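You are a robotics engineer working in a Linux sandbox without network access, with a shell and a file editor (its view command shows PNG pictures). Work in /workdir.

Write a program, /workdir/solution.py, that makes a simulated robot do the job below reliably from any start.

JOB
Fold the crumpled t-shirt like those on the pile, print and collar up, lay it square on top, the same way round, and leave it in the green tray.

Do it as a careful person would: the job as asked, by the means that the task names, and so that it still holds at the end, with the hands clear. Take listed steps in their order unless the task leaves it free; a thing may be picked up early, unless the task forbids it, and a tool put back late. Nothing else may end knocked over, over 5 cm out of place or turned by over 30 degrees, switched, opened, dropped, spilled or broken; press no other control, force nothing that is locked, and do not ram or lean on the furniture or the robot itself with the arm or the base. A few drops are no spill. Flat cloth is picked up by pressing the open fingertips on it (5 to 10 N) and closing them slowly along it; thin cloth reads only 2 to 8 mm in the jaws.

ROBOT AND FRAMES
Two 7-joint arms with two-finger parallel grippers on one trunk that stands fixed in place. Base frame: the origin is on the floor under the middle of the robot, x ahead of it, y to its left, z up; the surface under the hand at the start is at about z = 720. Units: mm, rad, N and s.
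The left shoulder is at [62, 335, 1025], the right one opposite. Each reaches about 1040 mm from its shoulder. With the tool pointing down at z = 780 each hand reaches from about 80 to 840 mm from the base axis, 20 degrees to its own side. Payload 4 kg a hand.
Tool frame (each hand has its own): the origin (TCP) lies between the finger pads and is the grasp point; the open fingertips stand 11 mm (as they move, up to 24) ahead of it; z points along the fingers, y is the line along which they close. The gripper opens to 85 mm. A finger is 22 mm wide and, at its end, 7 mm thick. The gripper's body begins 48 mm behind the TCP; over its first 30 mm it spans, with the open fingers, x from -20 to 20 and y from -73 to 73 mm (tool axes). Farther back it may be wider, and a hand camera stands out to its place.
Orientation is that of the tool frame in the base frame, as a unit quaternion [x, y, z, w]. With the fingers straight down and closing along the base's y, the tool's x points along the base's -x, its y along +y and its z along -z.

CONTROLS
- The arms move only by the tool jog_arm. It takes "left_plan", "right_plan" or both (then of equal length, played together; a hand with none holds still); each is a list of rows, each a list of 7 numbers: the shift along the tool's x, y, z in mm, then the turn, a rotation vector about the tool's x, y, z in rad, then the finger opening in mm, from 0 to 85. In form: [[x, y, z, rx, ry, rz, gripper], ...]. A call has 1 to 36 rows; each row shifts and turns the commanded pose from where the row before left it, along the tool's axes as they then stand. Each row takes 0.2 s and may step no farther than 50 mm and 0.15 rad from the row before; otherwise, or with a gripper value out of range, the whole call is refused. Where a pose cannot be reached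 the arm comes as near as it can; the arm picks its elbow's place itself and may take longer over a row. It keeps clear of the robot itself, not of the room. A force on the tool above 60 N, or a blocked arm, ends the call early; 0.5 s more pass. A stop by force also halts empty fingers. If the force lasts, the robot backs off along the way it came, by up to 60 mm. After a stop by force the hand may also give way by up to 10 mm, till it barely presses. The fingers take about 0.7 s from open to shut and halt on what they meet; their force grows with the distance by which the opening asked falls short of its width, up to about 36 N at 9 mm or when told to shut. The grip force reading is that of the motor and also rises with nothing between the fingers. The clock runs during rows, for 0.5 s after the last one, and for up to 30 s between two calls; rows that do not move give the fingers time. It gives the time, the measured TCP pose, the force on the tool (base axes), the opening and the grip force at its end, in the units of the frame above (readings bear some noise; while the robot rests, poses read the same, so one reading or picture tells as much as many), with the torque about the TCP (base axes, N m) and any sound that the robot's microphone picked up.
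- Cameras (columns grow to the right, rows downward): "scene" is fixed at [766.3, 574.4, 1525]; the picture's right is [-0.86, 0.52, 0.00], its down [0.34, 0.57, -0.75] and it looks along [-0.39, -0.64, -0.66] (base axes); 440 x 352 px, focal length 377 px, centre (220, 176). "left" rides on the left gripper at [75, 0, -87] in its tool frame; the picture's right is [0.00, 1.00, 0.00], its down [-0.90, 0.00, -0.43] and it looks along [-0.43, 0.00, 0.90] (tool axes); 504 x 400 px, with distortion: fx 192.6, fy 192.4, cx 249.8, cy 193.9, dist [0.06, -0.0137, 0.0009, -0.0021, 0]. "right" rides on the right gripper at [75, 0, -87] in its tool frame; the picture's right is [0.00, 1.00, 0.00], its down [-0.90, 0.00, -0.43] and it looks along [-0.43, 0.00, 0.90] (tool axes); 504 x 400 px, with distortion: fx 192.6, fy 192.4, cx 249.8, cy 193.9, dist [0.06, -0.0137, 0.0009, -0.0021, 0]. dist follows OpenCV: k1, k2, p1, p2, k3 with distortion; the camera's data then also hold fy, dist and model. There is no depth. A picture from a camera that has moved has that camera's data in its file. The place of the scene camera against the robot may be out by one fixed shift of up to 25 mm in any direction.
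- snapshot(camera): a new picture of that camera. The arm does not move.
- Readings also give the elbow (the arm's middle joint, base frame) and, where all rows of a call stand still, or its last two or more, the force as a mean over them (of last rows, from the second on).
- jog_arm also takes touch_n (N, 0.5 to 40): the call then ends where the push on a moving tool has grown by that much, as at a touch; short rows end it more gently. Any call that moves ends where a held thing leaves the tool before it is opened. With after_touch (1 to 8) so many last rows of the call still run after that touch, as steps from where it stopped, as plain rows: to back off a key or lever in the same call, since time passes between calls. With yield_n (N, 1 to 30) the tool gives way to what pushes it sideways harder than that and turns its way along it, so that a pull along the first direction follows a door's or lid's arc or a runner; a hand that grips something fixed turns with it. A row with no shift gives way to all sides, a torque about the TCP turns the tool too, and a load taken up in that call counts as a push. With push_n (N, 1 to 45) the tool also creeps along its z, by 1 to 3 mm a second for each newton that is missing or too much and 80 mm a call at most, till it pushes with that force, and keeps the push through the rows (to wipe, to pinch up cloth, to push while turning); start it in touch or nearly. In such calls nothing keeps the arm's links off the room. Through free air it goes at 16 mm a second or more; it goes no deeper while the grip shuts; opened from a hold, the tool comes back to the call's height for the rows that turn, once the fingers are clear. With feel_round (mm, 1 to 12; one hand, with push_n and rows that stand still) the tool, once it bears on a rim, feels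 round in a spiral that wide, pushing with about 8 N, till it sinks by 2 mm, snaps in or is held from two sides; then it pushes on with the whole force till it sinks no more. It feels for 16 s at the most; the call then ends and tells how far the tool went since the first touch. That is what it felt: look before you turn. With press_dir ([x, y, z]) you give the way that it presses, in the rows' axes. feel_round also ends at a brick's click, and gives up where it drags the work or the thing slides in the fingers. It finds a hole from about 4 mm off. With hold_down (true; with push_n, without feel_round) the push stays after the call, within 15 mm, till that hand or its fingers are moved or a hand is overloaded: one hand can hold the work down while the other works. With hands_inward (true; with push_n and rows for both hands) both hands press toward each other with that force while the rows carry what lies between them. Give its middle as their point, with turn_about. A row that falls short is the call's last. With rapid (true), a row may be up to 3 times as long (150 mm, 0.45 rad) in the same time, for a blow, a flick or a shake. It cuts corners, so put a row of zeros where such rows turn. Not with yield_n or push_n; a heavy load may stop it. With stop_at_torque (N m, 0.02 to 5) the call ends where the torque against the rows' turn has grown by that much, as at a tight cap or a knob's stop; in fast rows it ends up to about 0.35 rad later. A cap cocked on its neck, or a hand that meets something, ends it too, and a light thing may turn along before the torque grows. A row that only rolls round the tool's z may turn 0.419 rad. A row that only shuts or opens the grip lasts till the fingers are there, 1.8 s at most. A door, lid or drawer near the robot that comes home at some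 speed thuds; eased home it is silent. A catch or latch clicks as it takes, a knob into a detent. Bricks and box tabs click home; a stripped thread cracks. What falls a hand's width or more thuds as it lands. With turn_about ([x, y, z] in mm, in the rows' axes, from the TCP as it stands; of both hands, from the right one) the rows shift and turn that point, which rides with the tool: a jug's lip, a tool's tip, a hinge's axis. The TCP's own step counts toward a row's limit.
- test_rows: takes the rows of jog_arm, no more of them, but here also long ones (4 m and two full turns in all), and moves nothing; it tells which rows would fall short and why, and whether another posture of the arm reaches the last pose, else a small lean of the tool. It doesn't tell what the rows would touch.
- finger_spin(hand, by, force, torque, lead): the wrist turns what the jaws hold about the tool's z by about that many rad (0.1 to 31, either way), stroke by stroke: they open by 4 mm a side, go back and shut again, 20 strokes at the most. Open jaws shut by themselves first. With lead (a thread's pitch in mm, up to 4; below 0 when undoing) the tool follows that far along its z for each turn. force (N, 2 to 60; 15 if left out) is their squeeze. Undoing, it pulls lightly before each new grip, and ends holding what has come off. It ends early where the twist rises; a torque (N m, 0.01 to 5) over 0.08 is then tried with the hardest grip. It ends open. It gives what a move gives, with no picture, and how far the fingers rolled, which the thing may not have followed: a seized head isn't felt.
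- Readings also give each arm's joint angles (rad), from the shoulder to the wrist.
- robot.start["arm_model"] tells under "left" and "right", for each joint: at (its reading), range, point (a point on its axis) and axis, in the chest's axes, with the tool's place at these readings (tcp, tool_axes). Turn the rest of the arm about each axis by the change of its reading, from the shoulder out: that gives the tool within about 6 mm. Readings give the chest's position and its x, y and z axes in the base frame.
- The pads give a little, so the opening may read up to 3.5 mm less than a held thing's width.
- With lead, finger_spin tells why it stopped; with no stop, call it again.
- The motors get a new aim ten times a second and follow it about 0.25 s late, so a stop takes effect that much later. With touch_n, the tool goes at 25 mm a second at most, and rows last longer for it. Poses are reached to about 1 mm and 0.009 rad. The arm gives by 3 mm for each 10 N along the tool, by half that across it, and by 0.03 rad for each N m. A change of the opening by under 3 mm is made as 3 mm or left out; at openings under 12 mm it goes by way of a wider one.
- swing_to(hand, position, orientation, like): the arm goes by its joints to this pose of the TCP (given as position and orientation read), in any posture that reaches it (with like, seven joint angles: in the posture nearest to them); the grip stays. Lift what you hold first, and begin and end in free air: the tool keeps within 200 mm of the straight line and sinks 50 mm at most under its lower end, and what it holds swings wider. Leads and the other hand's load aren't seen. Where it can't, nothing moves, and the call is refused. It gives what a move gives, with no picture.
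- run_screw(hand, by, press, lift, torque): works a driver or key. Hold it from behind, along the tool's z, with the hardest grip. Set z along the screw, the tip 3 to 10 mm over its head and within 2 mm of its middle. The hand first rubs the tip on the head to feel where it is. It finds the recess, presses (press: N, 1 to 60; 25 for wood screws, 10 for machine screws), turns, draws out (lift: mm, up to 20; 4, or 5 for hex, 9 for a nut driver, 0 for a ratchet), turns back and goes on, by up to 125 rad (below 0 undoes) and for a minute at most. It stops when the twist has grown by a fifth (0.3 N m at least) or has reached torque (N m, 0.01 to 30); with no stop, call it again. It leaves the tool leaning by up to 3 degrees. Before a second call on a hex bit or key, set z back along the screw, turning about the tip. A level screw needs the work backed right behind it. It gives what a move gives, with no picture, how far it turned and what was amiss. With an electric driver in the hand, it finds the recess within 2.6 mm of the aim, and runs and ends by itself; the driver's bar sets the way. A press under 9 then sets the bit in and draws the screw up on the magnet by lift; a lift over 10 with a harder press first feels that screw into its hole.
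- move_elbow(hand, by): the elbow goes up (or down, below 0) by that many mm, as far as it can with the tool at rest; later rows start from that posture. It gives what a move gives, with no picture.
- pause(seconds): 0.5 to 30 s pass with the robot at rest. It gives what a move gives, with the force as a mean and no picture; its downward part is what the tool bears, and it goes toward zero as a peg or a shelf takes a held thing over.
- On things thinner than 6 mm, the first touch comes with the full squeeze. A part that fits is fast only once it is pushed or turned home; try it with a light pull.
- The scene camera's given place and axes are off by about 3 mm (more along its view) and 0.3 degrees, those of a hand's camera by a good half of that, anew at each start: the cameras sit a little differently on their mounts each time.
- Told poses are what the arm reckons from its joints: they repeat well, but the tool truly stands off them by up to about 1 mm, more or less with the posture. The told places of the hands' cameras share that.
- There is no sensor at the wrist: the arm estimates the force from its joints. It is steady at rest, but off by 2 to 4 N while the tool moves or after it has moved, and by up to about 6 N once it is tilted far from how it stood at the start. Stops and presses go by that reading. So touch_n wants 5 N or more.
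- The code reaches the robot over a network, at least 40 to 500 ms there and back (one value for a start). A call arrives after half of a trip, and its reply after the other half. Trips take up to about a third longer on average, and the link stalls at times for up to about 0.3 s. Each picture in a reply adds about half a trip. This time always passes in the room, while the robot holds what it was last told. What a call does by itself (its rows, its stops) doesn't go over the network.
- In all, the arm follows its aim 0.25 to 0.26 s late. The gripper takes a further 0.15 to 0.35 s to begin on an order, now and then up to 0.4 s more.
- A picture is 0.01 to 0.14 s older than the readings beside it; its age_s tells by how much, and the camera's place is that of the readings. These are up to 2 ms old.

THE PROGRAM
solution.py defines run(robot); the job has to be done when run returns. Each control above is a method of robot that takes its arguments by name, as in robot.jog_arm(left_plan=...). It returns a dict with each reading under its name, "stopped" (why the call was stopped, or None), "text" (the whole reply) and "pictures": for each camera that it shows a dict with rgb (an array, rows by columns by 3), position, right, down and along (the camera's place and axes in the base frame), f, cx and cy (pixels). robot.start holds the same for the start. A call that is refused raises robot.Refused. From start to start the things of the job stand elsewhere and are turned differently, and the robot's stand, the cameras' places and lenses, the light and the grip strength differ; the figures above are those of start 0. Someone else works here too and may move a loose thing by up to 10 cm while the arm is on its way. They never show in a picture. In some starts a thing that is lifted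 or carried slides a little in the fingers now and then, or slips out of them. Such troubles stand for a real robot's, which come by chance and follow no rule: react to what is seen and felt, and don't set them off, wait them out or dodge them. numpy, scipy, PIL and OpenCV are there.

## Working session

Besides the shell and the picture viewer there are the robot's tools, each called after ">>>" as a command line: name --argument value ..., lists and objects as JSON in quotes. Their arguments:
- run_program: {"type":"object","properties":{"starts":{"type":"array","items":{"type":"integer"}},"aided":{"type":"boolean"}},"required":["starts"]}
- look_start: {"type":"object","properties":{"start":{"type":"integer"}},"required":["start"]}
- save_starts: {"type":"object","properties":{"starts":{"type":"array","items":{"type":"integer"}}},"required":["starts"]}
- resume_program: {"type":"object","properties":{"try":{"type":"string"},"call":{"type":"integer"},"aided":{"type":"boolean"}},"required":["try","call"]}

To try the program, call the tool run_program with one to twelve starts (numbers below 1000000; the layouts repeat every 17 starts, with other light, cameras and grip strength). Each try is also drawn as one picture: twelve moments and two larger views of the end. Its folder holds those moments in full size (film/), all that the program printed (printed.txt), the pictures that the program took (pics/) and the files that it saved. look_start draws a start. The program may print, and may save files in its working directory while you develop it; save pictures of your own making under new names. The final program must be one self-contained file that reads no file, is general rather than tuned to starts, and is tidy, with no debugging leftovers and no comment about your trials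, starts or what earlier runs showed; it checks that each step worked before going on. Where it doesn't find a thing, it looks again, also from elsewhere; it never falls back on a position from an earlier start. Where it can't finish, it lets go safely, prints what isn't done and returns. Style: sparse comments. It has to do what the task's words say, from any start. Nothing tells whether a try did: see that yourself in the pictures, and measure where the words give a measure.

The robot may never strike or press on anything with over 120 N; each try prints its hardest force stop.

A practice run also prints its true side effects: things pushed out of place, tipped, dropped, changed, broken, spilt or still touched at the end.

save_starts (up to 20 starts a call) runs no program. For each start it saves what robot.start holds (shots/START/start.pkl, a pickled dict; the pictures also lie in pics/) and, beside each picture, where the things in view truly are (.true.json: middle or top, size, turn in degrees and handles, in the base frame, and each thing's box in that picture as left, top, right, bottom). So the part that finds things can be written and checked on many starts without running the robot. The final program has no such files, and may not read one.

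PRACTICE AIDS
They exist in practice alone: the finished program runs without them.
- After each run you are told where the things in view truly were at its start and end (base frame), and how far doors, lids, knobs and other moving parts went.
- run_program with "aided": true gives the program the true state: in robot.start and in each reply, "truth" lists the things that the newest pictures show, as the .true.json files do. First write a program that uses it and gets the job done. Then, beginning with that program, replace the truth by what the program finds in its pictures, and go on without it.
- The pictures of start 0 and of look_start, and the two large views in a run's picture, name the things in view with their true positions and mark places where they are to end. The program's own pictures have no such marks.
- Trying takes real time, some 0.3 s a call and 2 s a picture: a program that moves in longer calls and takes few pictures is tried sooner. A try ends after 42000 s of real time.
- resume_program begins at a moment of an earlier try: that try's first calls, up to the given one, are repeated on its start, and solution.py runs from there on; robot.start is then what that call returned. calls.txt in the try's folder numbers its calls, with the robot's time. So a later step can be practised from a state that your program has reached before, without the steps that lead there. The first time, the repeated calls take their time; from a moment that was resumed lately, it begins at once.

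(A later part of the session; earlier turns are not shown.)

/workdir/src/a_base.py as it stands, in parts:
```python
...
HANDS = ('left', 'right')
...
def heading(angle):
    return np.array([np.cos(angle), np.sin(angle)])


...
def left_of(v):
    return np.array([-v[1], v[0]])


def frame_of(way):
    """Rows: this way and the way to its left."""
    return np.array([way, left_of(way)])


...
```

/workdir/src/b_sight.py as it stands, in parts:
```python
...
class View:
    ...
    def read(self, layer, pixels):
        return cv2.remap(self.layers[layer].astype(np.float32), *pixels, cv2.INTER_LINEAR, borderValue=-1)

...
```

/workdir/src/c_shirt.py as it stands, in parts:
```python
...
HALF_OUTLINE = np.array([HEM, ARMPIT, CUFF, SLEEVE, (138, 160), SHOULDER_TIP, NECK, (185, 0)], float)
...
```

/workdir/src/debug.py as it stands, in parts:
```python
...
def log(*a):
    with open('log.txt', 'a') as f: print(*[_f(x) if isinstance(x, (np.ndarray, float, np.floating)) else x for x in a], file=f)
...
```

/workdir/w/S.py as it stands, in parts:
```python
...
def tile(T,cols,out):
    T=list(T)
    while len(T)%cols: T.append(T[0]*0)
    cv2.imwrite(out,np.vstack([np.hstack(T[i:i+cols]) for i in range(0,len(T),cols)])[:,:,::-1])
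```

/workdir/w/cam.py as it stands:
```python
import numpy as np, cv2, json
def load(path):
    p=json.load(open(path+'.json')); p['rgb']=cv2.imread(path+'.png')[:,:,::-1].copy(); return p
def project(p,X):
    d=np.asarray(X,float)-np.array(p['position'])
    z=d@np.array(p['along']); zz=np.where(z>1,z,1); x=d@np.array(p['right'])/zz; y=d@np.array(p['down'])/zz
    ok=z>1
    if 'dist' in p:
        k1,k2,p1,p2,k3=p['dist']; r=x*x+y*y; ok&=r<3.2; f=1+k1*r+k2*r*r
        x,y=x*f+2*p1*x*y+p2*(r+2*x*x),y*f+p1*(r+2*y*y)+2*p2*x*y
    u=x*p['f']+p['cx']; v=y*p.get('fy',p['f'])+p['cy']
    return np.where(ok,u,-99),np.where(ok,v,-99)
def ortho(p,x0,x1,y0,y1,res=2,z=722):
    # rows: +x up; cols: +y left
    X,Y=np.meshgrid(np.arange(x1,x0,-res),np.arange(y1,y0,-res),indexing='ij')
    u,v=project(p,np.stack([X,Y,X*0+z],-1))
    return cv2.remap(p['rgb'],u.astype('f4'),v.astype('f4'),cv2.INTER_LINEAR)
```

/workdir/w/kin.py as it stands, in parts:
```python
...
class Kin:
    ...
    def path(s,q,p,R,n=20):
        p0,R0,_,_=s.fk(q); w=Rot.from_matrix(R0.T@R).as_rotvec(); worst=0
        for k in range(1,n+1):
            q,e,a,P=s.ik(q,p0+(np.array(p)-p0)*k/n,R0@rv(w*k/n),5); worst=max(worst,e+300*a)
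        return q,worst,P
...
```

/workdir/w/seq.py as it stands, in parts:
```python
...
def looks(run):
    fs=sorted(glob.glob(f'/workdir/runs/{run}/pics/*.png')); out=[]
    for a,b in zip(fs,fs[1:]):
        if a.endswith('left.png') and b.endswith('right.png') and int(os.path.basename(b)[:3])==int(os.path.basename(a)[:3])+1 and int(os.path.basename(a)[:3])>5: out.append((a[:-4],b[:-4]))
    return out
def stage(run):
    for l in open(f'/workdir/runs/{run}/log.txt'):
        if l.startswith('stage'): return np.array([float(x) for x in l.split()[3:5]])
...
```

```bash
cd /workdir; python3 w/seq.py /tmp/a.png 4 0.8 008_start51:-2,-1 008_start53:-2,-1 008_start54:-2,-1 008_start56:-2,-1 008_start64:-2,-1 008_start66:-1; cat w/S.py | head -40
```

```text
import glob,sys,os
sys.path.insert(0,'/workdir/w')
for f in sorted(glob.glob('/workdir/src/[a-z]_*.py'))+['/workdir/src/debug.py']: exec(compile(open(f).read(),f,'exec'))
from cam import load,ortho
def log(*a): print(*[_f(x) if isinstance(x, (np.ndarray, float, np.floating)) else x for x in a])
def rgbmap(p,z): return ortho(p,ORIGIN[0]-CELL,ORIGIN[0]+CELL*(GRID.shape[0]-1),ORIGIN[1]-CELL,ORIGIN[1]+CELL*(GRID.shape[1]-1),CELL,z)[::-1,::-1].copy()
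def draw(im,pts,col,closed=True):
    if pts is not None: cv2.polylines(im,[np.round((np.asarray(pts)-ORIGIN)/CELL*16).astype('i4')[:,::-1]],closed,col,1,cv2.LINE_AA,4)
def dot(im,p,col,r=3): cv2.circle(im,tuple(int(v) for v in np.round((np.asarray(p)[:2]-ORIGIN)/CELL)[::-1]),r,col,1)
def crop(im,c,hx,hy,scale=1,label=''):
    i,j=np.round((np.asarray(c)-ORIGIN)/CELL).astype(int)+400; P=np.pad(im,((400,400),(400,400),(0,0))); a,b=int(hx/CELL),int(hy/CELL)
    o=cv2.resize(P[i-a:i+a,j-b:j+b][::-1,::-1],None,fx=scale,fy=scale,interpolation=cv2.INTER_CUBIC if scale>1 else cv2.INTER_AREA)
    for k,l in enumerate(label.split('\n')): cv2.putText(o,l,(3,13+13*k),0,.42,(255,255,255))
    return o
def tile(T,cols,out):
    T=list(T)
    while len(T)%cols: T.append(T[0]*0)
    cv2.imwrite(out,np.vstack([np.hstack(T[i:i+cols]) for i in range(0,len(T),cols)])[:,:,::-1])
```

View /tmp/a.png

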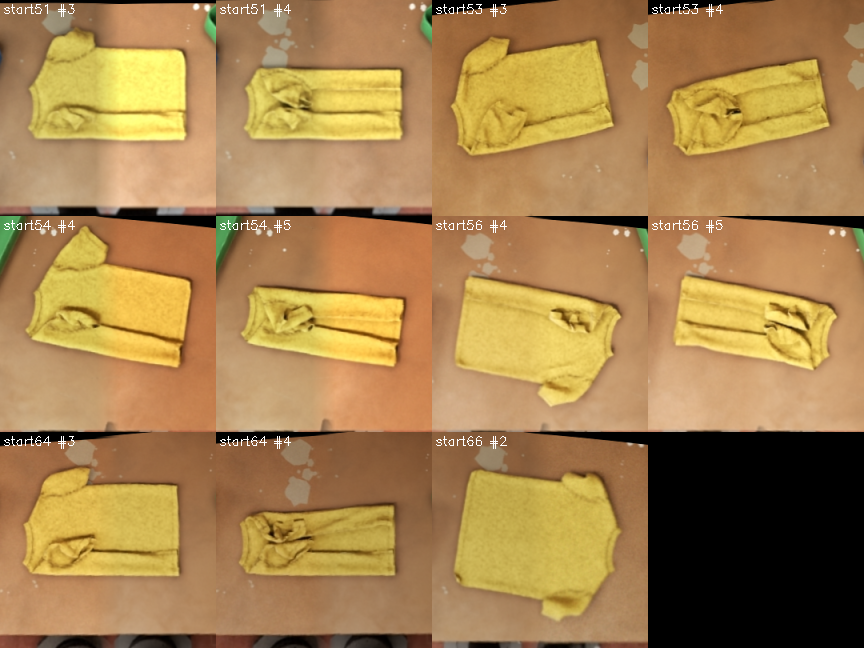

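```bash
cd /workdir; cat > w/t10.py <<'EOF'
import sys; sys.path.insert(0,'/workdir/w')
from seq import *
T=[]
for run in sys.argv[2:]:
    L=open(f'/workdir/runs/{run}/log.txt').read().split('\n')
    idx=[i for i,l in enumerate(L) if l.startswith('FOLDED')]
    if len(idx)<2: continue
    i=idx[1]
    car=[l for l in L[i:] if l.startswith('carry')][0]
    nums=[float(x) for x in car.split(']')[1].split()][1:]
    P=np.reshape(nums,(2,7))
    pin=[l for l in L[i:] if l.startswith('pinched')][0]
    hands=eval(car[6:car.index(']')+1])
    n=len([l for l in L[:i+1] if l.startswith(('FOLDED','SHIRT'))])
    a,b=looks(run)[n-1]
    c=P[:,:2].mean(0)
    f=L[i].split(); way=heading(float(f[4]))
    src=a if c[1]>stage(run)[1] else b
    res=0.6; h=120
    o=ortho(load(src),c[0]-h,c[0]+h,c[1]-h,c[1]+h,res,724).copy()
    def px(p): return (int((c[1]+h-p[1])/res),int((c[0]+h-p[0])/res))
    w=dict(zip(hands,pin.split()[1:3]))
    for hand,p in zip(HANDS,P):
        u=heading(p[3]); v=left_of(u); v=v*np.sign(v@way)
        q=[p[:2]+11*u,p[:2]-11*u,p[:2]-11*u+48*v,p[:2]+11*u+48*v]
        cv2.polylines(o,[np.array([px(x) for x in q])],True,(255,0,0) if float(w[hand])<1 else (0,0,255),1)
    cv2.putText(o,run+' '+pin[7:],(3,14),0,.45,(255,255,255)); T.append(o)
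tile(T,4,sys.argv[1])
EOF
python3 w/t10.py /tmp/a.png $(ls runs | grep ^008)
```

```text
(no output)
```

View /tmp/a.png

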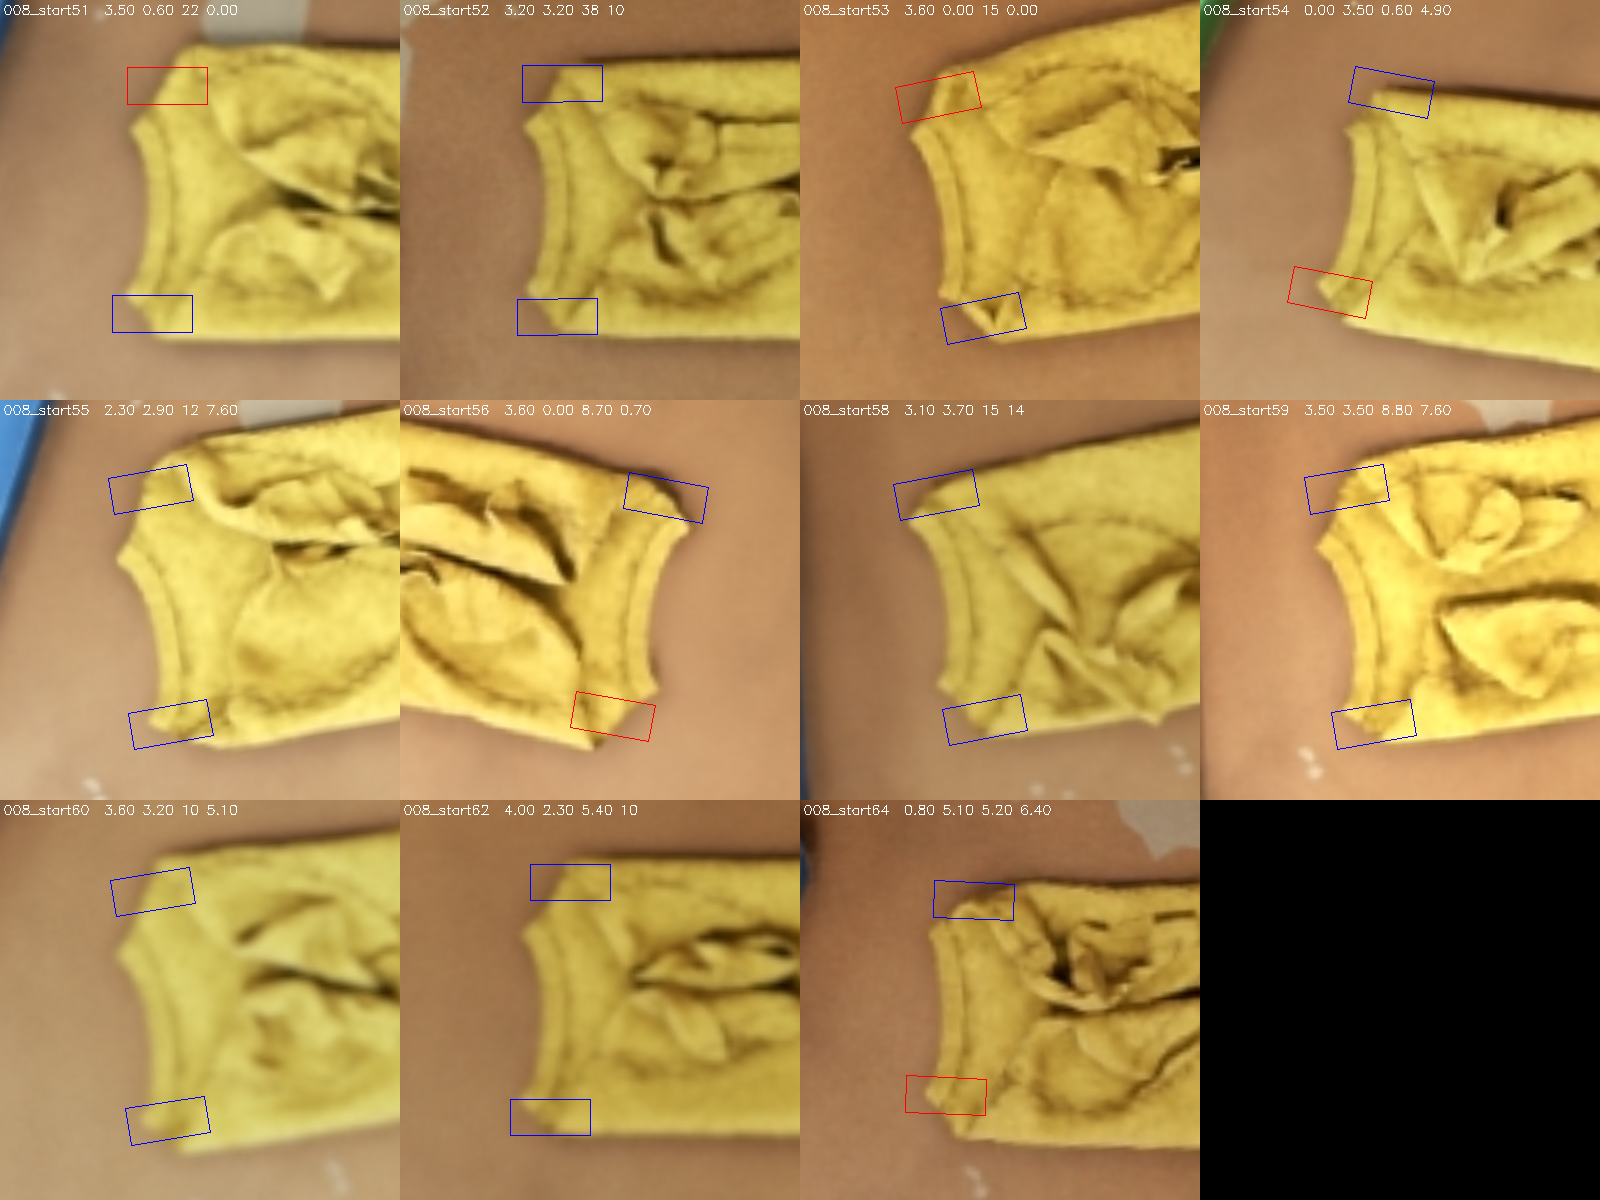

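```bash
cd /workdir; ls runs/008_start51/film; cat runs/008_start51/printed.txt; tail -30 runs/008_start51/calls.txt | cut -c1-200; python3 -c "
import cv2
im=cv2.imread('runs/008_start51/film.png'); print(im.shape)"
```

```text
00_0s.png
01_20s.png
02_32s.png
03_52s.png
04_58s.png
05_72s.png
06_83s.png
07_99s.png
08_109s.png
09_128s.png
10_144s.png
11_170s.png
Not done: a pinch came up empty.
68 120.5 s move_elbow
69 122.7 s jog_arm
70 124.5 s jog_arm
71 127.5 s jog_arm
72 127.6 s snapshot
73 129.9 s jog_arm
74 132.4 s jog_arm
75 132.6 s snapshot
76 132.8 s snapshot
77 136.6 s jog_arm
78 138.2 s move_elbow
79 140.2 s move_elbow
80 142.4 s jog_arm
81 144.1 s jog_arm
82 147.2 s jog_arm
83 148.5 s jog_arm
84 151.6 s jog_arm
85 151.7 s snapshot
86 153.7 s jog_arm
87 153.9 s snapshot
88 156.4 s jog_arm
89 158.4 s jog_arm
90 159.7 s jog_arm
91 161.8 s jog_arm
92 164.2 s jog_arm
93 165.8 s jog_arm
94 165.9 s snapshot
95 167.9 s jog_arm
96 168.0 s snapshot
97 169.5 s jog_arm
(1000, 1280, 3)
```

View /workdir/runs/008_start51/film.png

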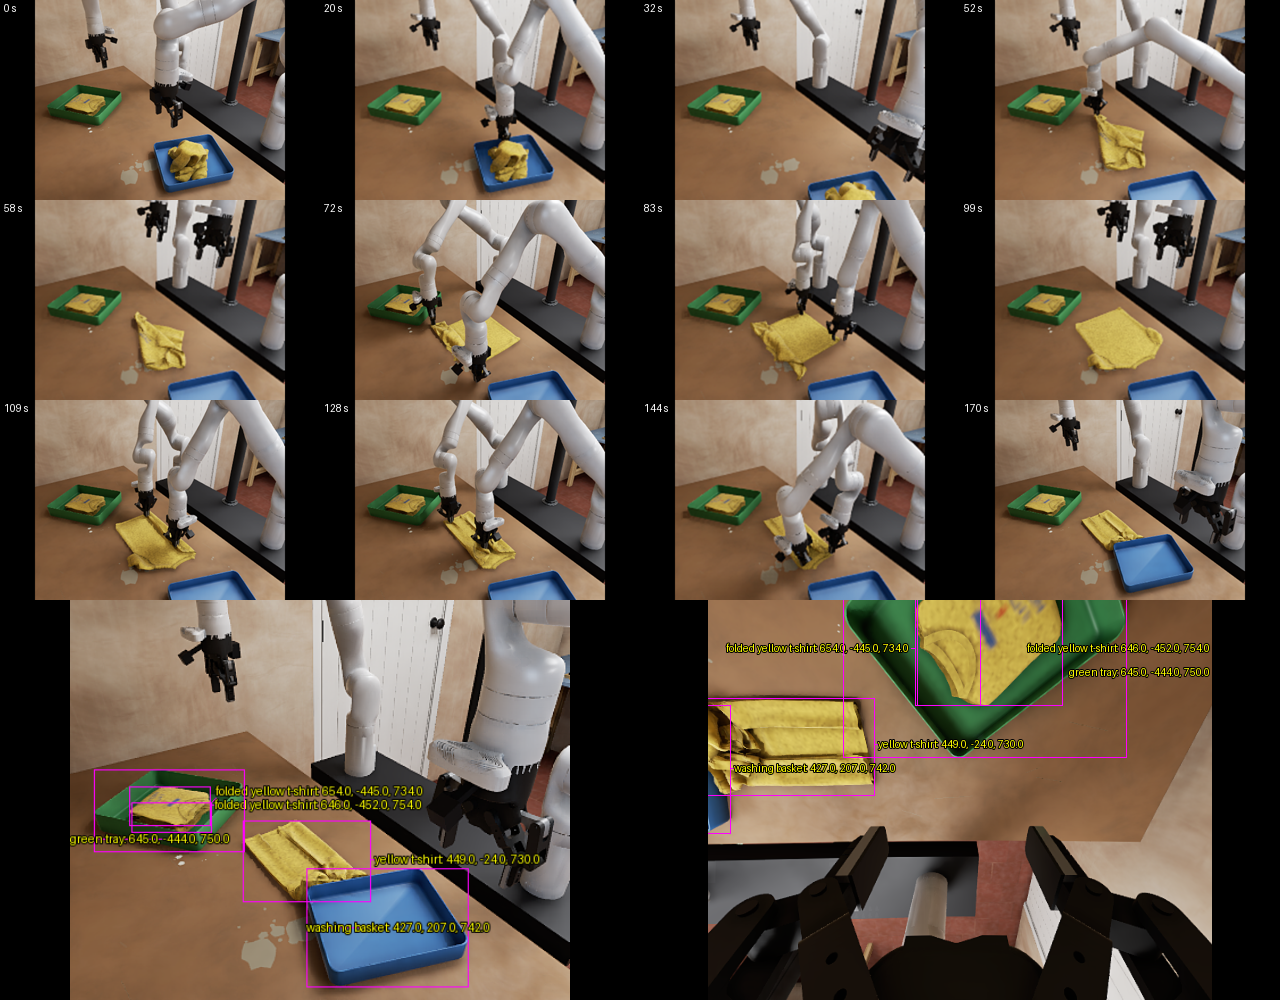

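```bash
cd /workdir; cat > w/t11.py <<'EOF'
# bundle on the table, pile before, pile after
import sys; sys.path.insert(0,'/workdir/w')
from seq import *
T=[]
for run in sys.argv[2:]:
    L=open(f'/workdir/runs/{run}/log.txt').read().split('\n')
    B=[l.split() for l in L if l.startswith('BUNDLE')][-1]; P=[l.split() for l in L if l.startswith('pile')][-1]
    fs=sorted(glob.glob(f'/workdir/runs/{run}/pics/*.png'))
    sc=[i for i,f in enumerate(fs) if f.endswith('scene.png')][-1]
    def o(f,c,z,lab):
        c=np.array(c,float); im=ortho(load(f[:-4]),c[0]-170,c[0]+170,c[1]-170,c[1]+170,1.0,z).copy(); cv2.putText(im,lab,(3,14),0,.45,(255,255,255)); return im
    def rect(im,ang,l,w):
        u=heading(ang); v=left_of(u); q=[a*u*l/2+b*v*w/2 for a,b in ((1,1),(1,-1),(-1,-1),(-1,1))]
        cv2.polylines(im,[np.array([(170-p[1],170-p[0]) for p in q]).astype('i4')],True,(255,0,0),1); return im
    T+=[rect(o(fs[sc-3],B[1:3],745,run+' bundle'),float(B[3]),float(B[4]),float(B[5])),rect(o(fs[sc-1],P[1:3],764,'pile'),float(P[3]),float(P[4]),float(P[5])),
        rect(o(fs[sc+1],P[1:3],785,'after'),float(P[3]),190,175)]
    s=cv2.imread(fs[sc])[:,:,::-1]; T.append(cv2.resize(s,(425,340))[:,:340].copy())
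tile(T,4,sys.argv[1])
EOF
python3 w/t11.py /tmp/a.png 008_start52 008_start58 008_start59 008_start60 008_start62
```

```text
(no output)
```

View /tmp/a.png

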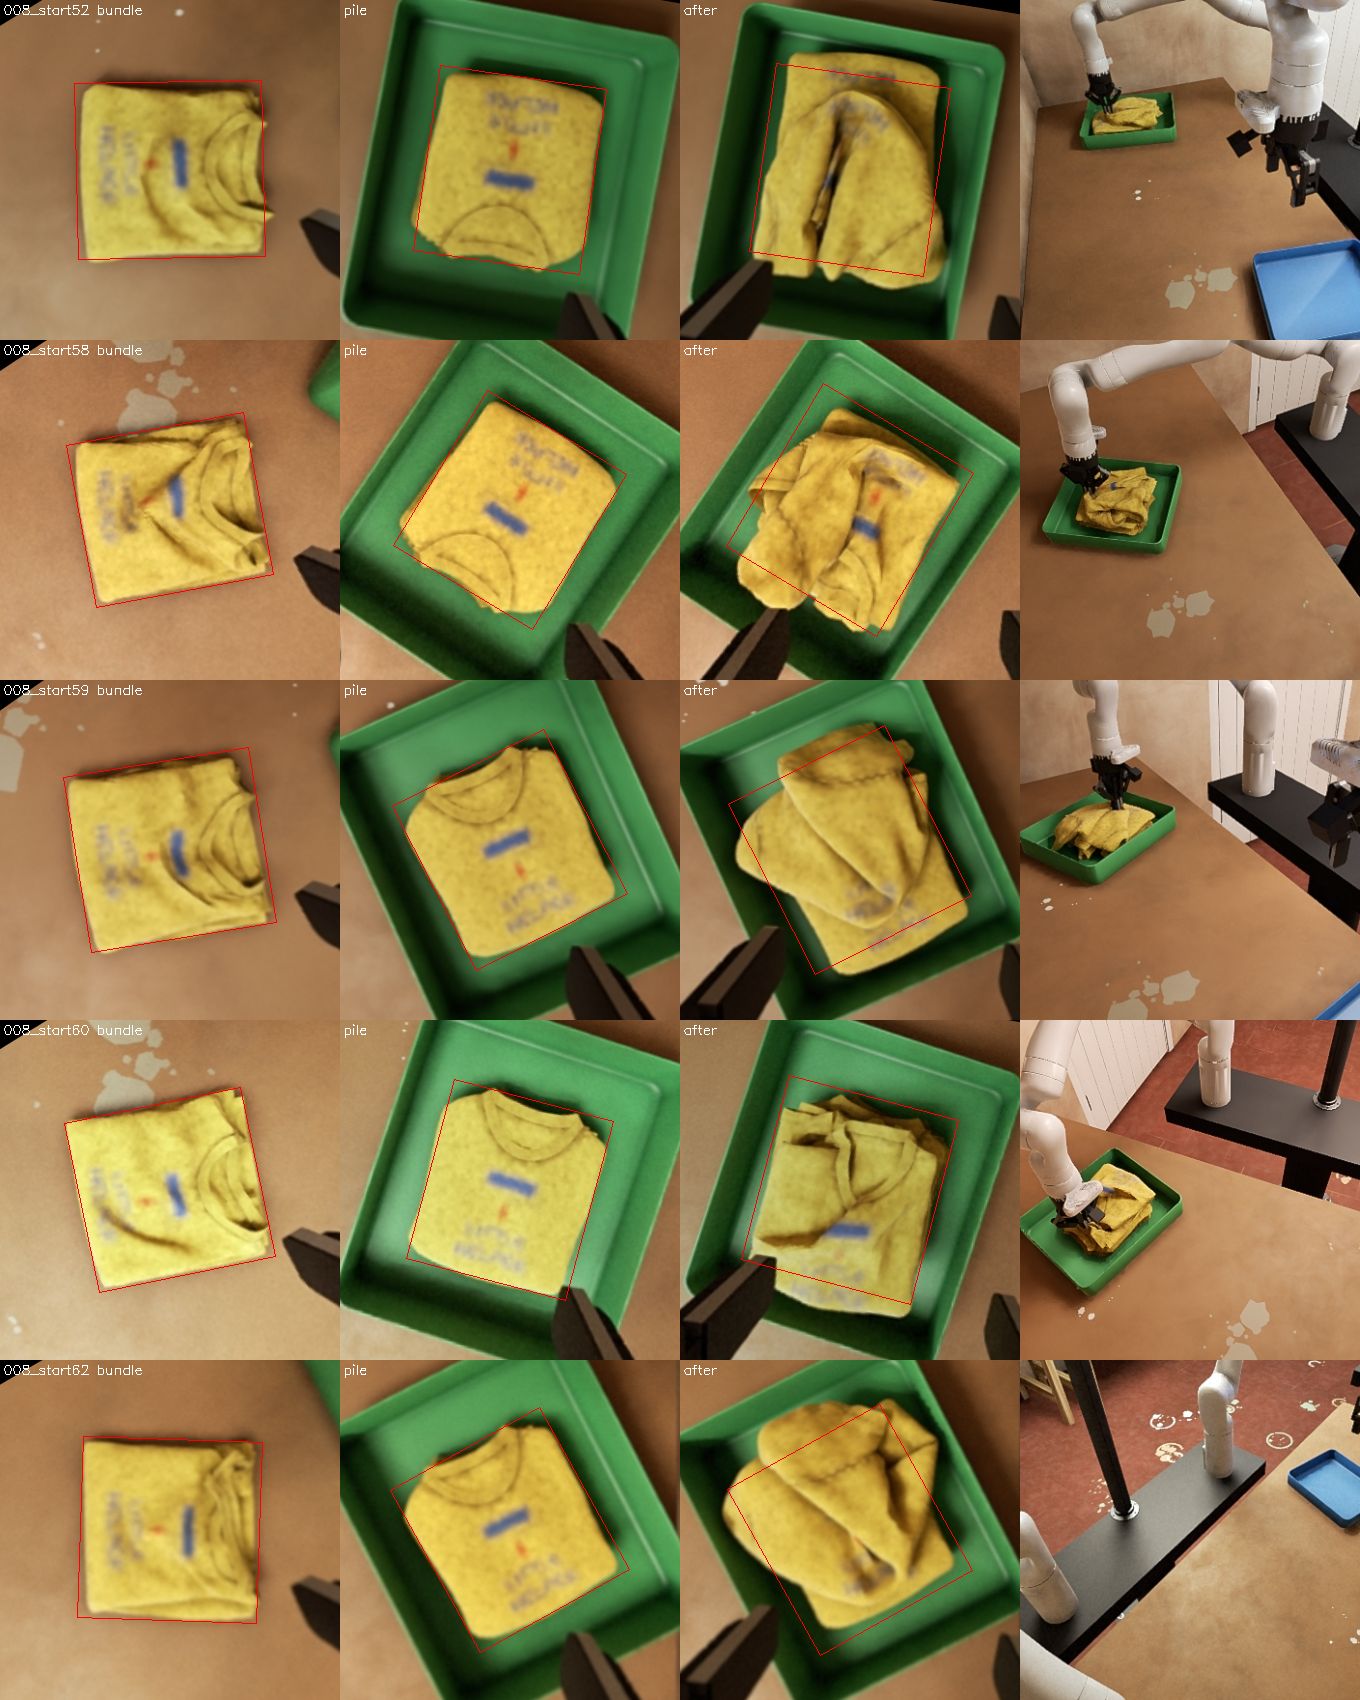

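```bash
cd /workdir; cat > w/t12.py <<'EOF'
# the three looks of the folding with the pattern of the flat shirt, the grips and their goals
import sys; sys.path.insert(0,'/workdir/w')
from seq import *
T=[]
for run in sys.argv[2:]:
    L=open(f'/workdir/runs/{run}/log.txt').read().split('\n')
    idx=[i for i,l in enumerate(L) if l.startswith(('FOLDED','SHIRT'))]
    first=[k for k,i in enumerate(idx) if L[i].startswith('FOLDED')][0]-1
    f=L[idx[first]].split(); c=np.array([float(f[2]),float(f[3])]); way=heading(float(f[4])); fr=frame_of(way)
    for k in range(first,min(first+3,len(idx))):
        a,b=looks(run)[k]; res=1.1; h=250; hy=230
        m,n=(ortho(load(s),c[0]-h,c[0]+h,c[1]-hy,c[1]+hy,res,726).astype(float) for s in (a,b))
        w=np.clip(0.5+(m.shape[1]/2-np.arange(m.shape[1]))/50,0,1)[None,:,None]; o=(m*w+n*(1-w)).astype('u1')
        def px(p): return (int((c[1]+hy-p[1])/res),int((c[0]+h-p[0])/res))
        cv2.polylines(o,[np.array([px(c+p@fr) for p in np.vstack([HALF_OUTLINE*[1,-1],HALF_OUTLINE[-2::-1]])])],True,(255,255,255),1)
        for s in (90,-90): cv2.line(o,px(c+np.array([-200,s])@fr),px(c+np.array([200,s])@fr),(255,0,0),1)
        car=[l for l in L[idx[k]:] if l.startswith('carry')]
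        if car:
            P=np.reshape([float(x) for x in car[0].split(']')[1].split()][1:],(2,7))
            for p in P: cv2.circle(o,px(p),5,(0,0,255),2)
        cv2.putText(o,run+' '+L[idx[k]][:6],(3,14),0,.45,(255,255,255)); T.append(o)
tile(T,3,sys.argv[1])
EOF
python3 w/t12.py /tmp/a.png 008_start54 008_start64 008_start58 008_start62
```

```text
(no output)
```

View /tmp/a.png

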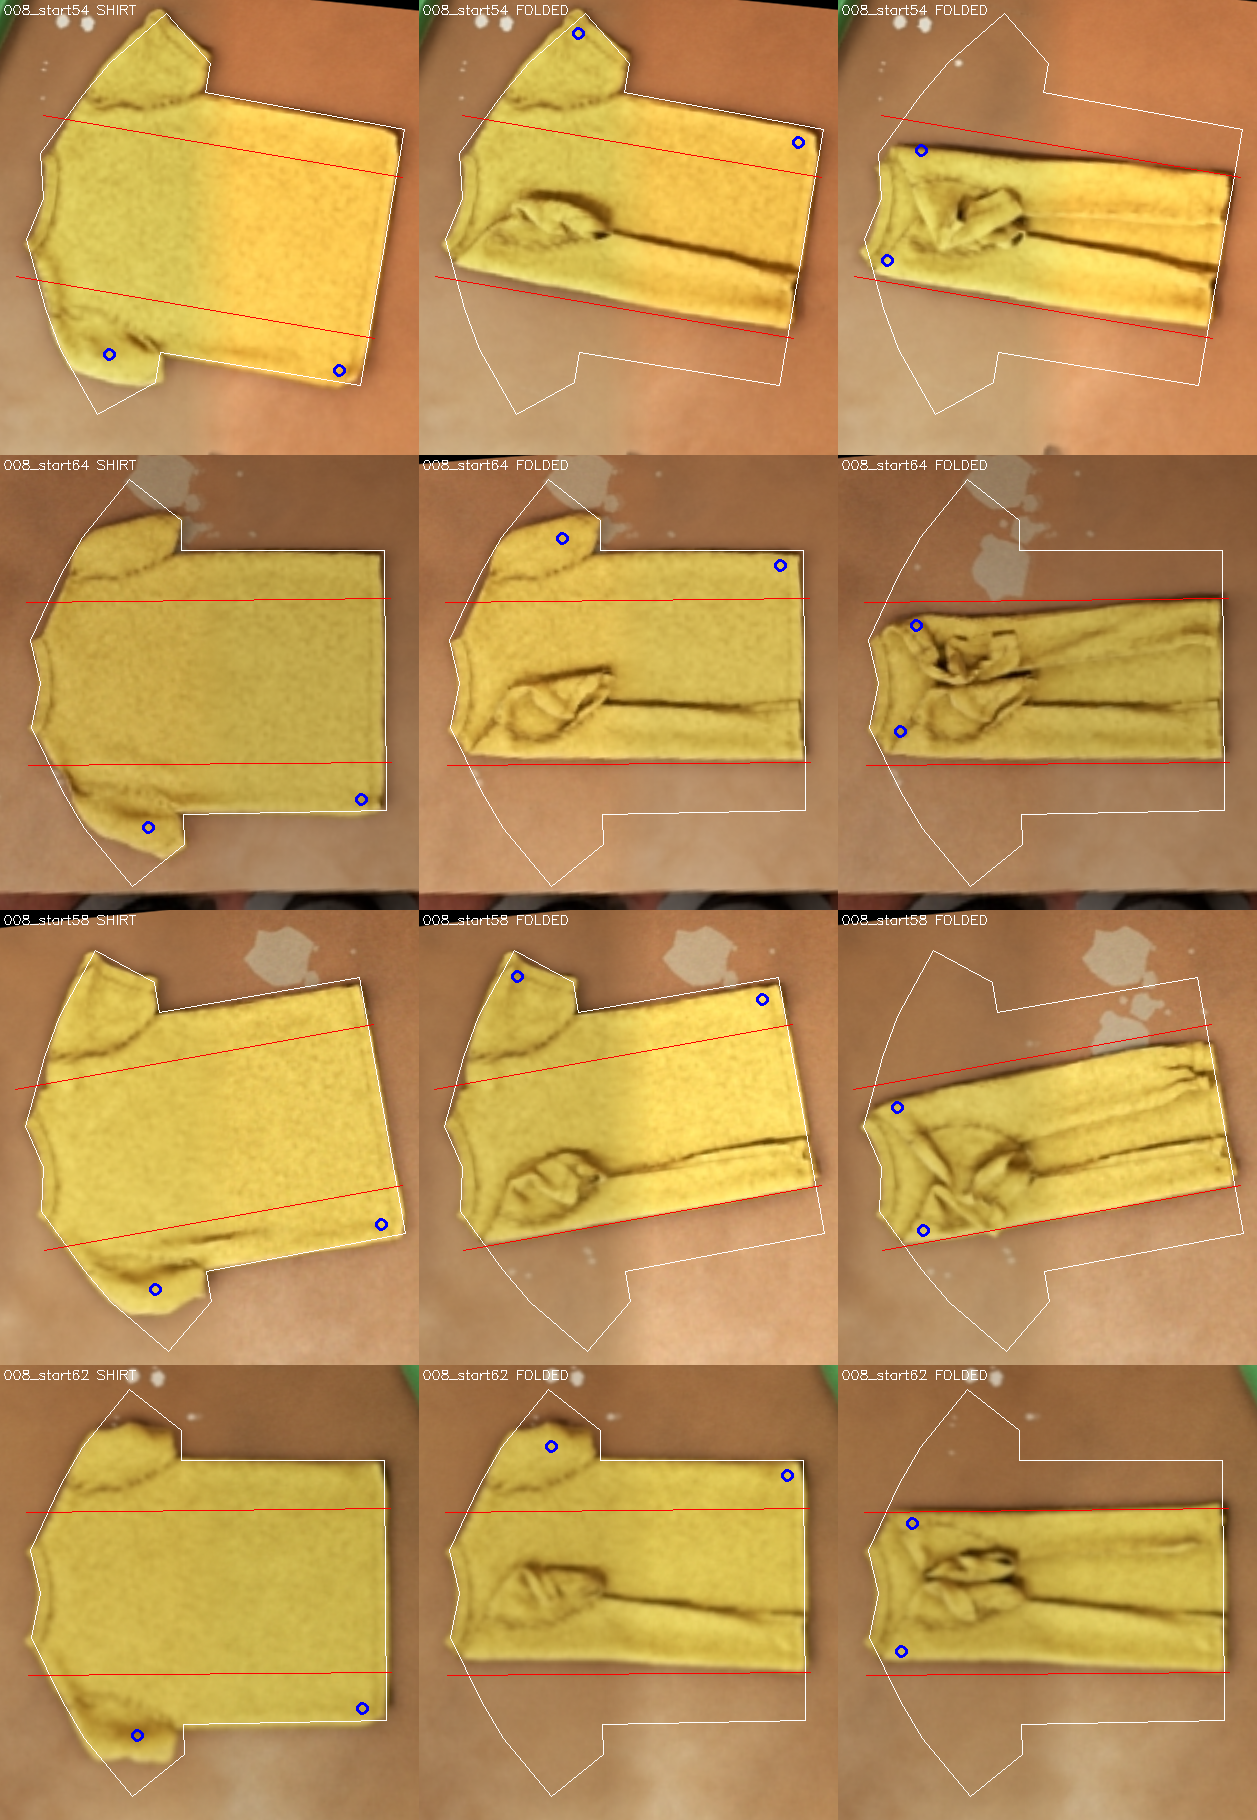

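```bash
cd /workdir; for d in runs/008_start*; do echo "== $d"; awk '/truth/{t=$0} /^(FOLDED|BUNDLE)/{print substr($0,1,6), t} /^SHIRT/{s=t} /^FOLDED/&&!f{print "SHIRT ", s; f=1} END{print "END   ", t}' $d/log.txt | cut -c1-170; done; python3 - <<'EOF'
import json,glob
f=sorted(glob.glob('/workdir/shots/*/pics/*scene.true.json'))[0]
print(json.dumps(json.load(open(f)))[:2500])
EOF
```

```text
== runs/008_start51
FOLDED   truth centre=472 8.00 726 top_z=751 own_corners=585 -186 732 426 -186 734 414 74 747 619 79 724 lies_open=0.71 neck=445 185 722
SHIRT    truth centre=448 8.00 725 top_z=751 own_corners=585 -186 732 310 -189 729 290 69 721 619 79 724 lies_open=0.92 neck=445 185 722
FOLDED   truth centre=454 7.00 727 top_z=753 own_corners=496 -192 735 428 -186 734 419 70 747 477 73 739 lies_open=0.53 neck=446 185 722
END      truth centre=449 -24 730 top_z=776 own_corners=498 -206 735 429 -201 734 417 32 745 470 43 736 lies_open=0.43 neck=421 91 733
== runs/008_start52
FOLDED   truth centre=506 31 726 top_z=756 own_corners=619 -166 731 449 -169 738 455 110 738 642 103 725 lies_open=0.72 neck=479 209 722
SHIRT    truth centre=483 31 724 top_z=751 own_corners=620 -165 731 349 -167 723 332 114 721 642 103 725 lies_open=0.94 neck=479 209 722
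FOLDED   truth centre=486 30 727 top_z=757 own_corners=513 -165 739 452 -170 738 452 110 740 517 107 741 lies_open=0.53 neck=480 207 722
BUNDLE   truth centre=487 -71 734 top_z=760 own_corners=510 -164 736 451 -165 737 457 -57 728 499 -55 729 lies_open=0.25 neck=489 -162 733
END      truth centre=700 -170 776 top_z=806 own_corners=617 -229 726 610 -184 730 639 -117 748 625 -258 730 lies_open=0.26 neck=642 -156 760
== runs/008_start53
FOLDED   truth centre=498 116 726 top_z=746 own_corners=644 -57 737 482 -81 734 488 193 729 618 209 726 lies_open=0.74 neck=441 286 723
SHIRT    truth centre=476 112 724 top_z=746 own_corners=644 -56 737 378 -103 731 253 146 723 618 209 726 lies_open=0.95 neck=440 287 723
FOLDED   truth centre=479 111 727 top_z=754 own_corners=550 -73 738 482 -81 734 489 192 727 492 175 742 lies_open=0.56 neck=442 286 722
END      truth centre=483 122 729 top_z=765 own_corners=566 -3.00 756 513 32 735 489 191 727 492 174 742 lies_open=0.46 neck=442 286 722
== runs/008_start54
FOLDED   truth centre=499 -83 726 top_z=760 own_corners=573 -292 727 410 -267 741 464 0.00 739 702 -15 729 lies_open=0.75 neck=501 97 722
SHIRT    truth centre=472 -77 724 top_z=744 own_corners=572 -291 728 305 -246 731 332 26 721 702 -15 729 lies_open=0.97 neck=500 97 722
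FOLDED   truth centre=469 -77 728 top_z=768 own_corners=483 -277 735 412 -267 741 451 5.00 733 471 25 760 lies_open=0.51 neck=492 99 722
END      truth centre=469 -77 728 top_z=768 own_corners=483 -275 735 412 -265 741 452 5.00 733 475 25 760 lies_open=0.48 neck=487 85 731
== runs/008_start55
FOLDED   truth centre=486 136 727 top_z=755 own_corners=638 -30 732 464 -68 741 481 226 739 602 232 729 lies_open=0.71 neck=423 302 722
SHIRT    truth centre=461 132 725 top_z=755 own_corners=638 -29 733 373 -92 722 231 182 728 602 232 729 lies_open=0.94 neck=423 302 722
FOLDED   truth centre=472 133 727 top_z=754 own_corners=545 -45 737 464 -68 740 464 227 744 507 212 739 lies_open=0.57 neck=423 302 722
BUNDLE   truth centre=490 42 735 top_z=769 own_corners=534 -43 734 460 -68 738 486 88 743 556 73 729 lies_open=0.30 neck=492 -49 727
END      truth centre=490 42 735 top_z=769 own_corners=534 -43 734 460 -68 738 486 88 743 556 73 729 lies_open=0.30 neck=492 -49 727
== runs/008_start56
FOLDED   truth centre=495 -85 726 top_z=759 own_corners=416 123 729 587 97 730 529 -172 744 343 -137 724 lies_open=0.74 neck=491 -263 722
SHIRT    truth centre=518 -90 725 top_z=753 own_corners=416 122 729 679 79 731 670 -190 721 343 -137 724 lies_open=0.94 neck=490 -263 722
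FOLDED   truth centre=519 -89 728 top_z=755 own_corners=514 109 732 588 98 730 548 -182 743 475 -159 736 lies_open=0.53 neck=490 -263 722
END      truth centre=518 -92 728 top_z=755 own_corners=514 88 735 580 87 730 547 -182 743 476 -158 737 lies_open=0.51 neck=491 -261 722
== runs/008_start58
FOLDED   truth centre=578 111 726 top_z=762 own_corners=726 -64 732 536 -92 739 503 169 744 748 231 725 lies_open=0.76 neck=525 280 722
SHIRT    truth centre=559 108 724 top_z=748 own_corners=726 -64 733 458 -113 722 394 151 721 748 231 725 lies_open=0.95 neck=525 281 722
FOLDED   truth centre=547 105 728 top_z=767 own_corners=613 -79 742 538 -92 739 464 164 740 496 179 745 lies_open=0.53 neck=525 280 722
BUNDLE   truth centre=566 4.00 735 top_z=763 own_corners=600 -80 727 537 -88 739 506 -2.00 732 545 9.00 734 lies_open=0.26 neck=592 -79 728
END      truth centre=742 -347 781 top_z=825 own_corners=657 -310 773 749 -315 766 694 -245 770 757 -331 779 lies_open=0.26 neck=669 -325 790
== runs/008_start59
FOLDED   truth centre=516 96 727 top_z=754 own_corners=667 -64 732 481 -115 731 424 166 742 642 188 724 lies_open=0.72 neck=460 262 722
SHIRT    truth centre=495 93 725 top_z=750 own_corners=666 -64 732 410 -124 722 355 151 721 642 188 724 lies_open=0.91 neck=460 262 722
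FOLDED   truth centre=499 94 728 top_z=757 own_corners=570 -85 749 483 -115 732 424 166 742 518 166 744 lies_open=0.55 neck=460 262 722
BUNDLE   truth centre=516 -9.00 734 top_z=758 own_corners=567 -81 737 478 -113 731 460 6.00 729 548 -14 725 lies_open=0.28 neck=528 -98 726
END      truth centre=578 -275 775 top_z=807 own_corners=641 -224 734 650 -276 764 686 -291 730 587 -190 749 lies_open=0.26 neck=641 -287 778
== runs/008_start60
FOLDED   truth centre=575 83 726 top_z=753 own_corners=725 -84 736 556 -119 734 542 152 739 700 172 721 lies_open=0.72 neck=513 251 722
SHIRT    truth centre=549 78 725 top_z=751 own_corners=726 -82 736 460 -136 729 354 120 721 700 172 721 lies_open=0.94 neck=513 251 722
FOLDED   truth centre=555 79 727 top_z=755 own_corners=627 -105 736 556 -119 734 519 153 748 586 150 743 lies_open=0.55 neck=514 251 722
BUNDLE   truth centre=572 -18 733 top_z=760 own_corners=630 -103 734 554 -116 733 558 8.00 725 615 -9.00 735 lies_open=0.28 neck=578 -101 732
END      truth centre=542 -412 781 top_z=822 own_corners=648 -390 779 632 -473 777 523 -414 770 542 -365 779 lies_open=0.26 neck=637 -441 788
== runs/008_start62
FOLDED   truth centre=486 4.00 726 top_z=757 own_corners=601 -190 731 422 -194 739 448 85 748 606 86 728 lies_open=0.71 neck=455 182 722
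SHIRT    truth centre=459 5.00 725 top_z=754 own_corners=601 -190 731 329 -190 730 306 90 721 606 86 728 lies_open=0.94 neck=456 182 722
FOLDED   truth centre=466 4.00 728 top_z=764 own_corners=511 -194 739 422 -194 739 431 90 743 496 87 732 lies_open=0.53 neck=455 182 722
BUNDLE   truth centre=466 -102 734 top_z=762 own_corners=511 -188 731 421 -187 736 414 -86 728 472 -121 731 lies_open=0.27 neck=456 -157 745
END      truth centre=525 -151 780 top_z=814 own_corners=599 -140 758 608 -209 740 627 -131 764 532 -66 742 lies_open=0.30 neck=598 -138 770
== runs/008_start64
FOLDED   truth centre=656 80 726 top_z=751 own_corners=773 -116 732 602 -117 734 596 149 738 777 157 721 lies_open=0.73 neck=631 259 722
SHIRT    truth centre=633 81 724 top_z=744 own_corners=773 -116 732 495 -119 732 487 144 721 777 157 721 lies_open=0.94 neck=631 259 722
FOLDED   truth centre=633 79 728 top_z=771 own_corners=681 -116 734 603 -117 734 594 150 731 674 183 743 lies_open=0.51 neck=630 259 722
END      truth centre=629 23 730 top_z=771 own_corners=675 -162 735 597 -160 733 594 96 732 665 98 767 lies_open=0.43 neck=623 151 738
== runs/008_start66
END      truth centre=553 -117 727 top_z=758 own_corners=465 29 746 667 53 722 701 -186 721 381 -143 722 lies_open=0.75 neck=532 -280 722
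{"time_s": 0.0, "things": [{"name": "shirt tray", "top": [645.0, -444.0, 724.0], "size": [264.0, 314.0], "yaw": 38.0}, {"name": "yellow t-shirt", "centre": [432.0, 206.0, 755.0], "corners": [[427.0, 309.0, 726.0], [319.0, 203.0, 730.0], [454.0, 100.0, 726.0], [528.0, 236.0, 731.0]], "top_z": 830.0, "own_corners": [[421.0, 106.0, 729.0], [464.0, 188.0, 725.0], [523.0, 247.0, 730.0], [333.0, 205.0, 725.0]], "lies_open": 0.22, "neck": [435.0, 305.0, 730.0], "box": [231, 255, 302, 331]}, {"name": "folded yellow t-shirt", "centre": [646.0, -452.0, 754.0], "size": [180.0, 199.0, 20.0], "yaw": 39.0, "tilt": 0, "foot_top_z": [744.0, 765.0], "box": [55, 146, 126, 187]}, {"name": "folded yellow t-shirt", "centre": [654.0, -445.0, 734.0], "size": [180.0, 199.0, 20.0], "yaw": 37.0, "tilt": 0, "foot_top_z": [721.0, 746.0], "box": [57, 161, 127, 194]}, {"name": "green tray", "centre": [645.0, -444.0, 750.0], "size": [270.0, 320.0, 60.0], "yaw": 38.0, "tilt": 0, "foot_top_z": [720.0, 780.0], "box": [24, 128, 156, 213]}, {"name": "washing basket", "centre": [426.0, 208.0, 742.0], "size": [220.0, 270.0, 45.0], "yaw": -111.0, "tilt": 0, "foot_top_z": [720.0, 765.0], "box": [207, 242, 341, 349]}]}
```

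```bash
cd /workdir; cat > w/t13.py <<'EOF'
import re,glob,sys
rows=[]
for d in sorted(glob.glob('runs/'+sys.argv[1]+'_*')):
    L=[l for l in open(d+'/log.txt').read().split('\n') if not l.startswith(('  joints','    >'))]
    kind='?'; nf=0
    for i,l in enumerate(L):
        if l.startswith('MOVE'): kind=l.split()[1]
        elif l.startswith('SHIRT'): kind='side'; nf=0
        elif l.startswith('FOLDED'): nf+=1; kind='side' if nf==1 else 'half'
        elif l.startswith('BUNDLE'): kind='stack'
        elif l.startswith('pinched'):
            P=lambda s:{m[0]:m[1:] for m in re.findall(r'([lr])\[[^\]]*? l([\d.]+) e(\d+) F[-\d]+,[-\d]+,([-\d]+) w([\d.]+) g(\d+)',s)}
            j=i-1
            while not L[j].startswith(' . '): j-=1
            sh=P(L[j]); j-=1
            while not L[j].startswith(' . '): j-=1
            op=P(L[j])
            for h in sh:
                if h in op: rows.append((kind,float(sh[h][0]),int(op[h][1]),int(op[h][2]),int(sh[h][1]),int(sh[h][2]),float(sh[h][3]),float(op[h][3]),d[-2:]))
for k in ('half','side','stack'):
    print(k); print('; '.join('%s l%.2f e%d F%d>e%d F%d gap%.0f w%.1f%s'%(r[8],*r[1:6],r[7],r[6],' XXX'*(r[6]<1)) for r in sorted(rows,key=lambda r:r[1]) if r[0]==k))
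import numpy as np
for k in ('tip','ends','hem','shoulders'):
    a=np.array([r[1:7] for r in rows if r[0]==k]); print(k,len(a),a.mean(0).round(2),a.max(0),a.min(0))
EOF
python3 w/t13.py 008
```

```text
half
64 l0.02 e3 F2>e4 F6 gap48 w5.1; 55 l0.14 e2 F5>e6 F4 gap49 w2.3; 55 l0.14 e2 F8>e4 F14 gap48 w2.9; 58 l0.14 e1 F4>e3 F8 gap48 w3.7; 59 l0.14 e3 F1>e5 F5 gap48 w3.5; 59 l0.14 e1 F7>e5 F14 gap49 w3.5; 52 l0.15 e3 F1>e6 F6 gap48 w3.2; 52 l0.15 e2 F4>e4 F7 gap48 w3.2; 62 l0.16 e2 F4>e5 F6 gap48 w4.0; 62 l0.16 e2 F5>e5 F7 gap48 w2.3; 58 l0.17 e4 F0>e4 F3 gap48 w3.1; 60 l0.17 e4 F3>e7 F6 gap48 w3.6; 60 l0.17 e3 F6>e5 F10 gap49 w3.2; 51 l0.18 e2 F3>e7 F8 gap48 w3.5; 51 l0.18 e3 F7>e5 F10 gap49 w0.6 XXX; 56 l0.18 e1 F4>e3 F6 gap48 w3.6; 56 l0.18 e4 F4>e6 F8 gap49 w0.0 XXX; 53 l0.19 e2 F4>e5 F8 gap48 w3.6; 53 l0.19 e3 F2>e6 F6 gap48 w0.0 XXX; 54 l0.22 e3 F3>e6 F6 gap48 w0.0 XXX; 54 l0.22 e1 F1>e4 F7 gap48 w3.5; 64 l0.47 e5 F5>e9 F6 gap49 w0.8 XXX
side
51 l0.00 e2 F6>e2 F7 gap36 w2.6; 51 l0.00 e2 F5>e4 F11 gap44 w3.5; 51 l0.00 e2 F2>e3 F4 gap36 w1.9; 51 l0.00 e2 F4>e4 F6 gap44 w2.9; 52 l0.00 e2 F3>e3 F5 gap36 w1.9; 52 l0.00 e1 F6>e4 F12 gap45 w2.7; 52 l0.00 e3 F3>e3 F3 gap36 w2.4; 52 l0.00 e3 F5>e6 F7 gap44 w4.1; 53 l0.00 e1 F6>e2 F8 gap37 w2.3; 53 l0.00 e1 F2>e2 F4 gap36 w2.3; 53 l0.00 e2 F1>e5 F5 gap44 w3.1; 54 l0.00 e3 F6>e4 F11 gap45 w3.5; 54 l0.00 e2 F0>e3 F1 gap36 w2.1; 55 l0.00 e2 F3>e3 F3 gap36 w2.0; 55 l0.00 e3 F4>e4 F3 gap36 w2.0; 55 l0.00 e2 F6>e4 F8 gap44 w3.5; 56 l0.00 e2 F3>e3 F5 gap36 w2.3; 56 l0.00 e2 F4>e4 F5 gap44 w3.9; 56 l0.00 e1 F6>e3 F8 gap36 w2.3; 56 l0.00 e2 F7>e4 F9 gap44 w4.4; 58 l0.00 e3 F2>e3 F2 gap36 w2.0; 58 l0.00 e2 F6>e5 F10 gap45 w2.4; 58 l0.00 e2 F4>e1 F6 gap44 w3.1; 59 l0.00 e2 F2>e2 F4 gap36 w2.4; 59 l0.00 e2 F7>e4 F12 gap44 w3.3; 59 l0.00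 e2 F0>e3 F4 gap36 w2.4; 59 l0.00 e3 F6>e5 F9 gap45 w4.0; 60 l0.00 e2 F4>e4 F7 gap36 w2.4; 60 l0.00 e3 F8>e4 F14 gap45 w3.2; 60 l0.00 e2 F8>e5 F8 gap44 w4.3; 62 l0.00 e1 F4>e2 F7 gap36 w2.3; 62 l0.00 e2 F3>e5 F9 gap44 w4.3; 62 l0.00 e2 F1>e3 F5 gap36 w2.0; 62 l0.00 e3 F4>e5 F6 gap44 w4.0; 64 l0.00 e1 F3>e3 F5 gap36 w2.3; 64 l0.00 e2 F4>e6 F9 gap45 w4.7; 66 l0.00 e3 F4>e6 F5 gap44 w4.5; 53 l0.03 e2 F1>e3 F6 gap44 w2.7; 54 l0.09 e3 F4>e3 F10 gap37 w2.4; 58 l0.09 e3 F2>e3 F2 gap36 w2.4; 60 l0.09 e3 F1>e4 F3 gap36 w2.4; 55 l0.12 e2 F10>e3 F15 gap45 w3.2; 54 l0.18 e3 F4>e5 F8 gap45 w2.4; 64 l0.24 e3 F2>e4 F4 gap36 w2.3; 66 l0.30 e4 F6>e6 F7 gap36 w0.0 XXX; 64 l0.42 e6 F6>e8 F7 gap45 w3.1
stack
52 l0.00 e3 F4>e6 F8 gap50 w3.5; 58 l0.00 e5 F2>e7 F6 gap50 w4.4; 59 l0.00 e3 F4>e5 F6 gap51 w4.0; 60 l0.00 e2 F1>e3 F7 gap58 w4.1; 62 l0.00 e3 F6>e4 F10 gap50 w4.0
tip 13 [0.01 4.23 2.54 2.   5.15 3.47] [0.12 7.   4.   2.   7.   5.6 ] [0. 3. 1. 2. 3. 2.]
ends 18 [0.   2.   4.56 3.61 6.94 2.91] [ 0.   4.  10.   5.  11.   3.6] [0. 1. 2. 2. 3. 2.]
hem 18 [0.03 1.56 3.28 2.72 5.44 2.68] [ 0.13  3.    7.    5.   11.    3.2 ] [0. 1. 1. 2. 2. 2.]
shoulders 18 [0.   1.83 3.33 3.   6.11 2.9 ] [ 0.   3.   8.   4.  11.   3.5] [0. 1. 0. 2. 2. 2.]
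```

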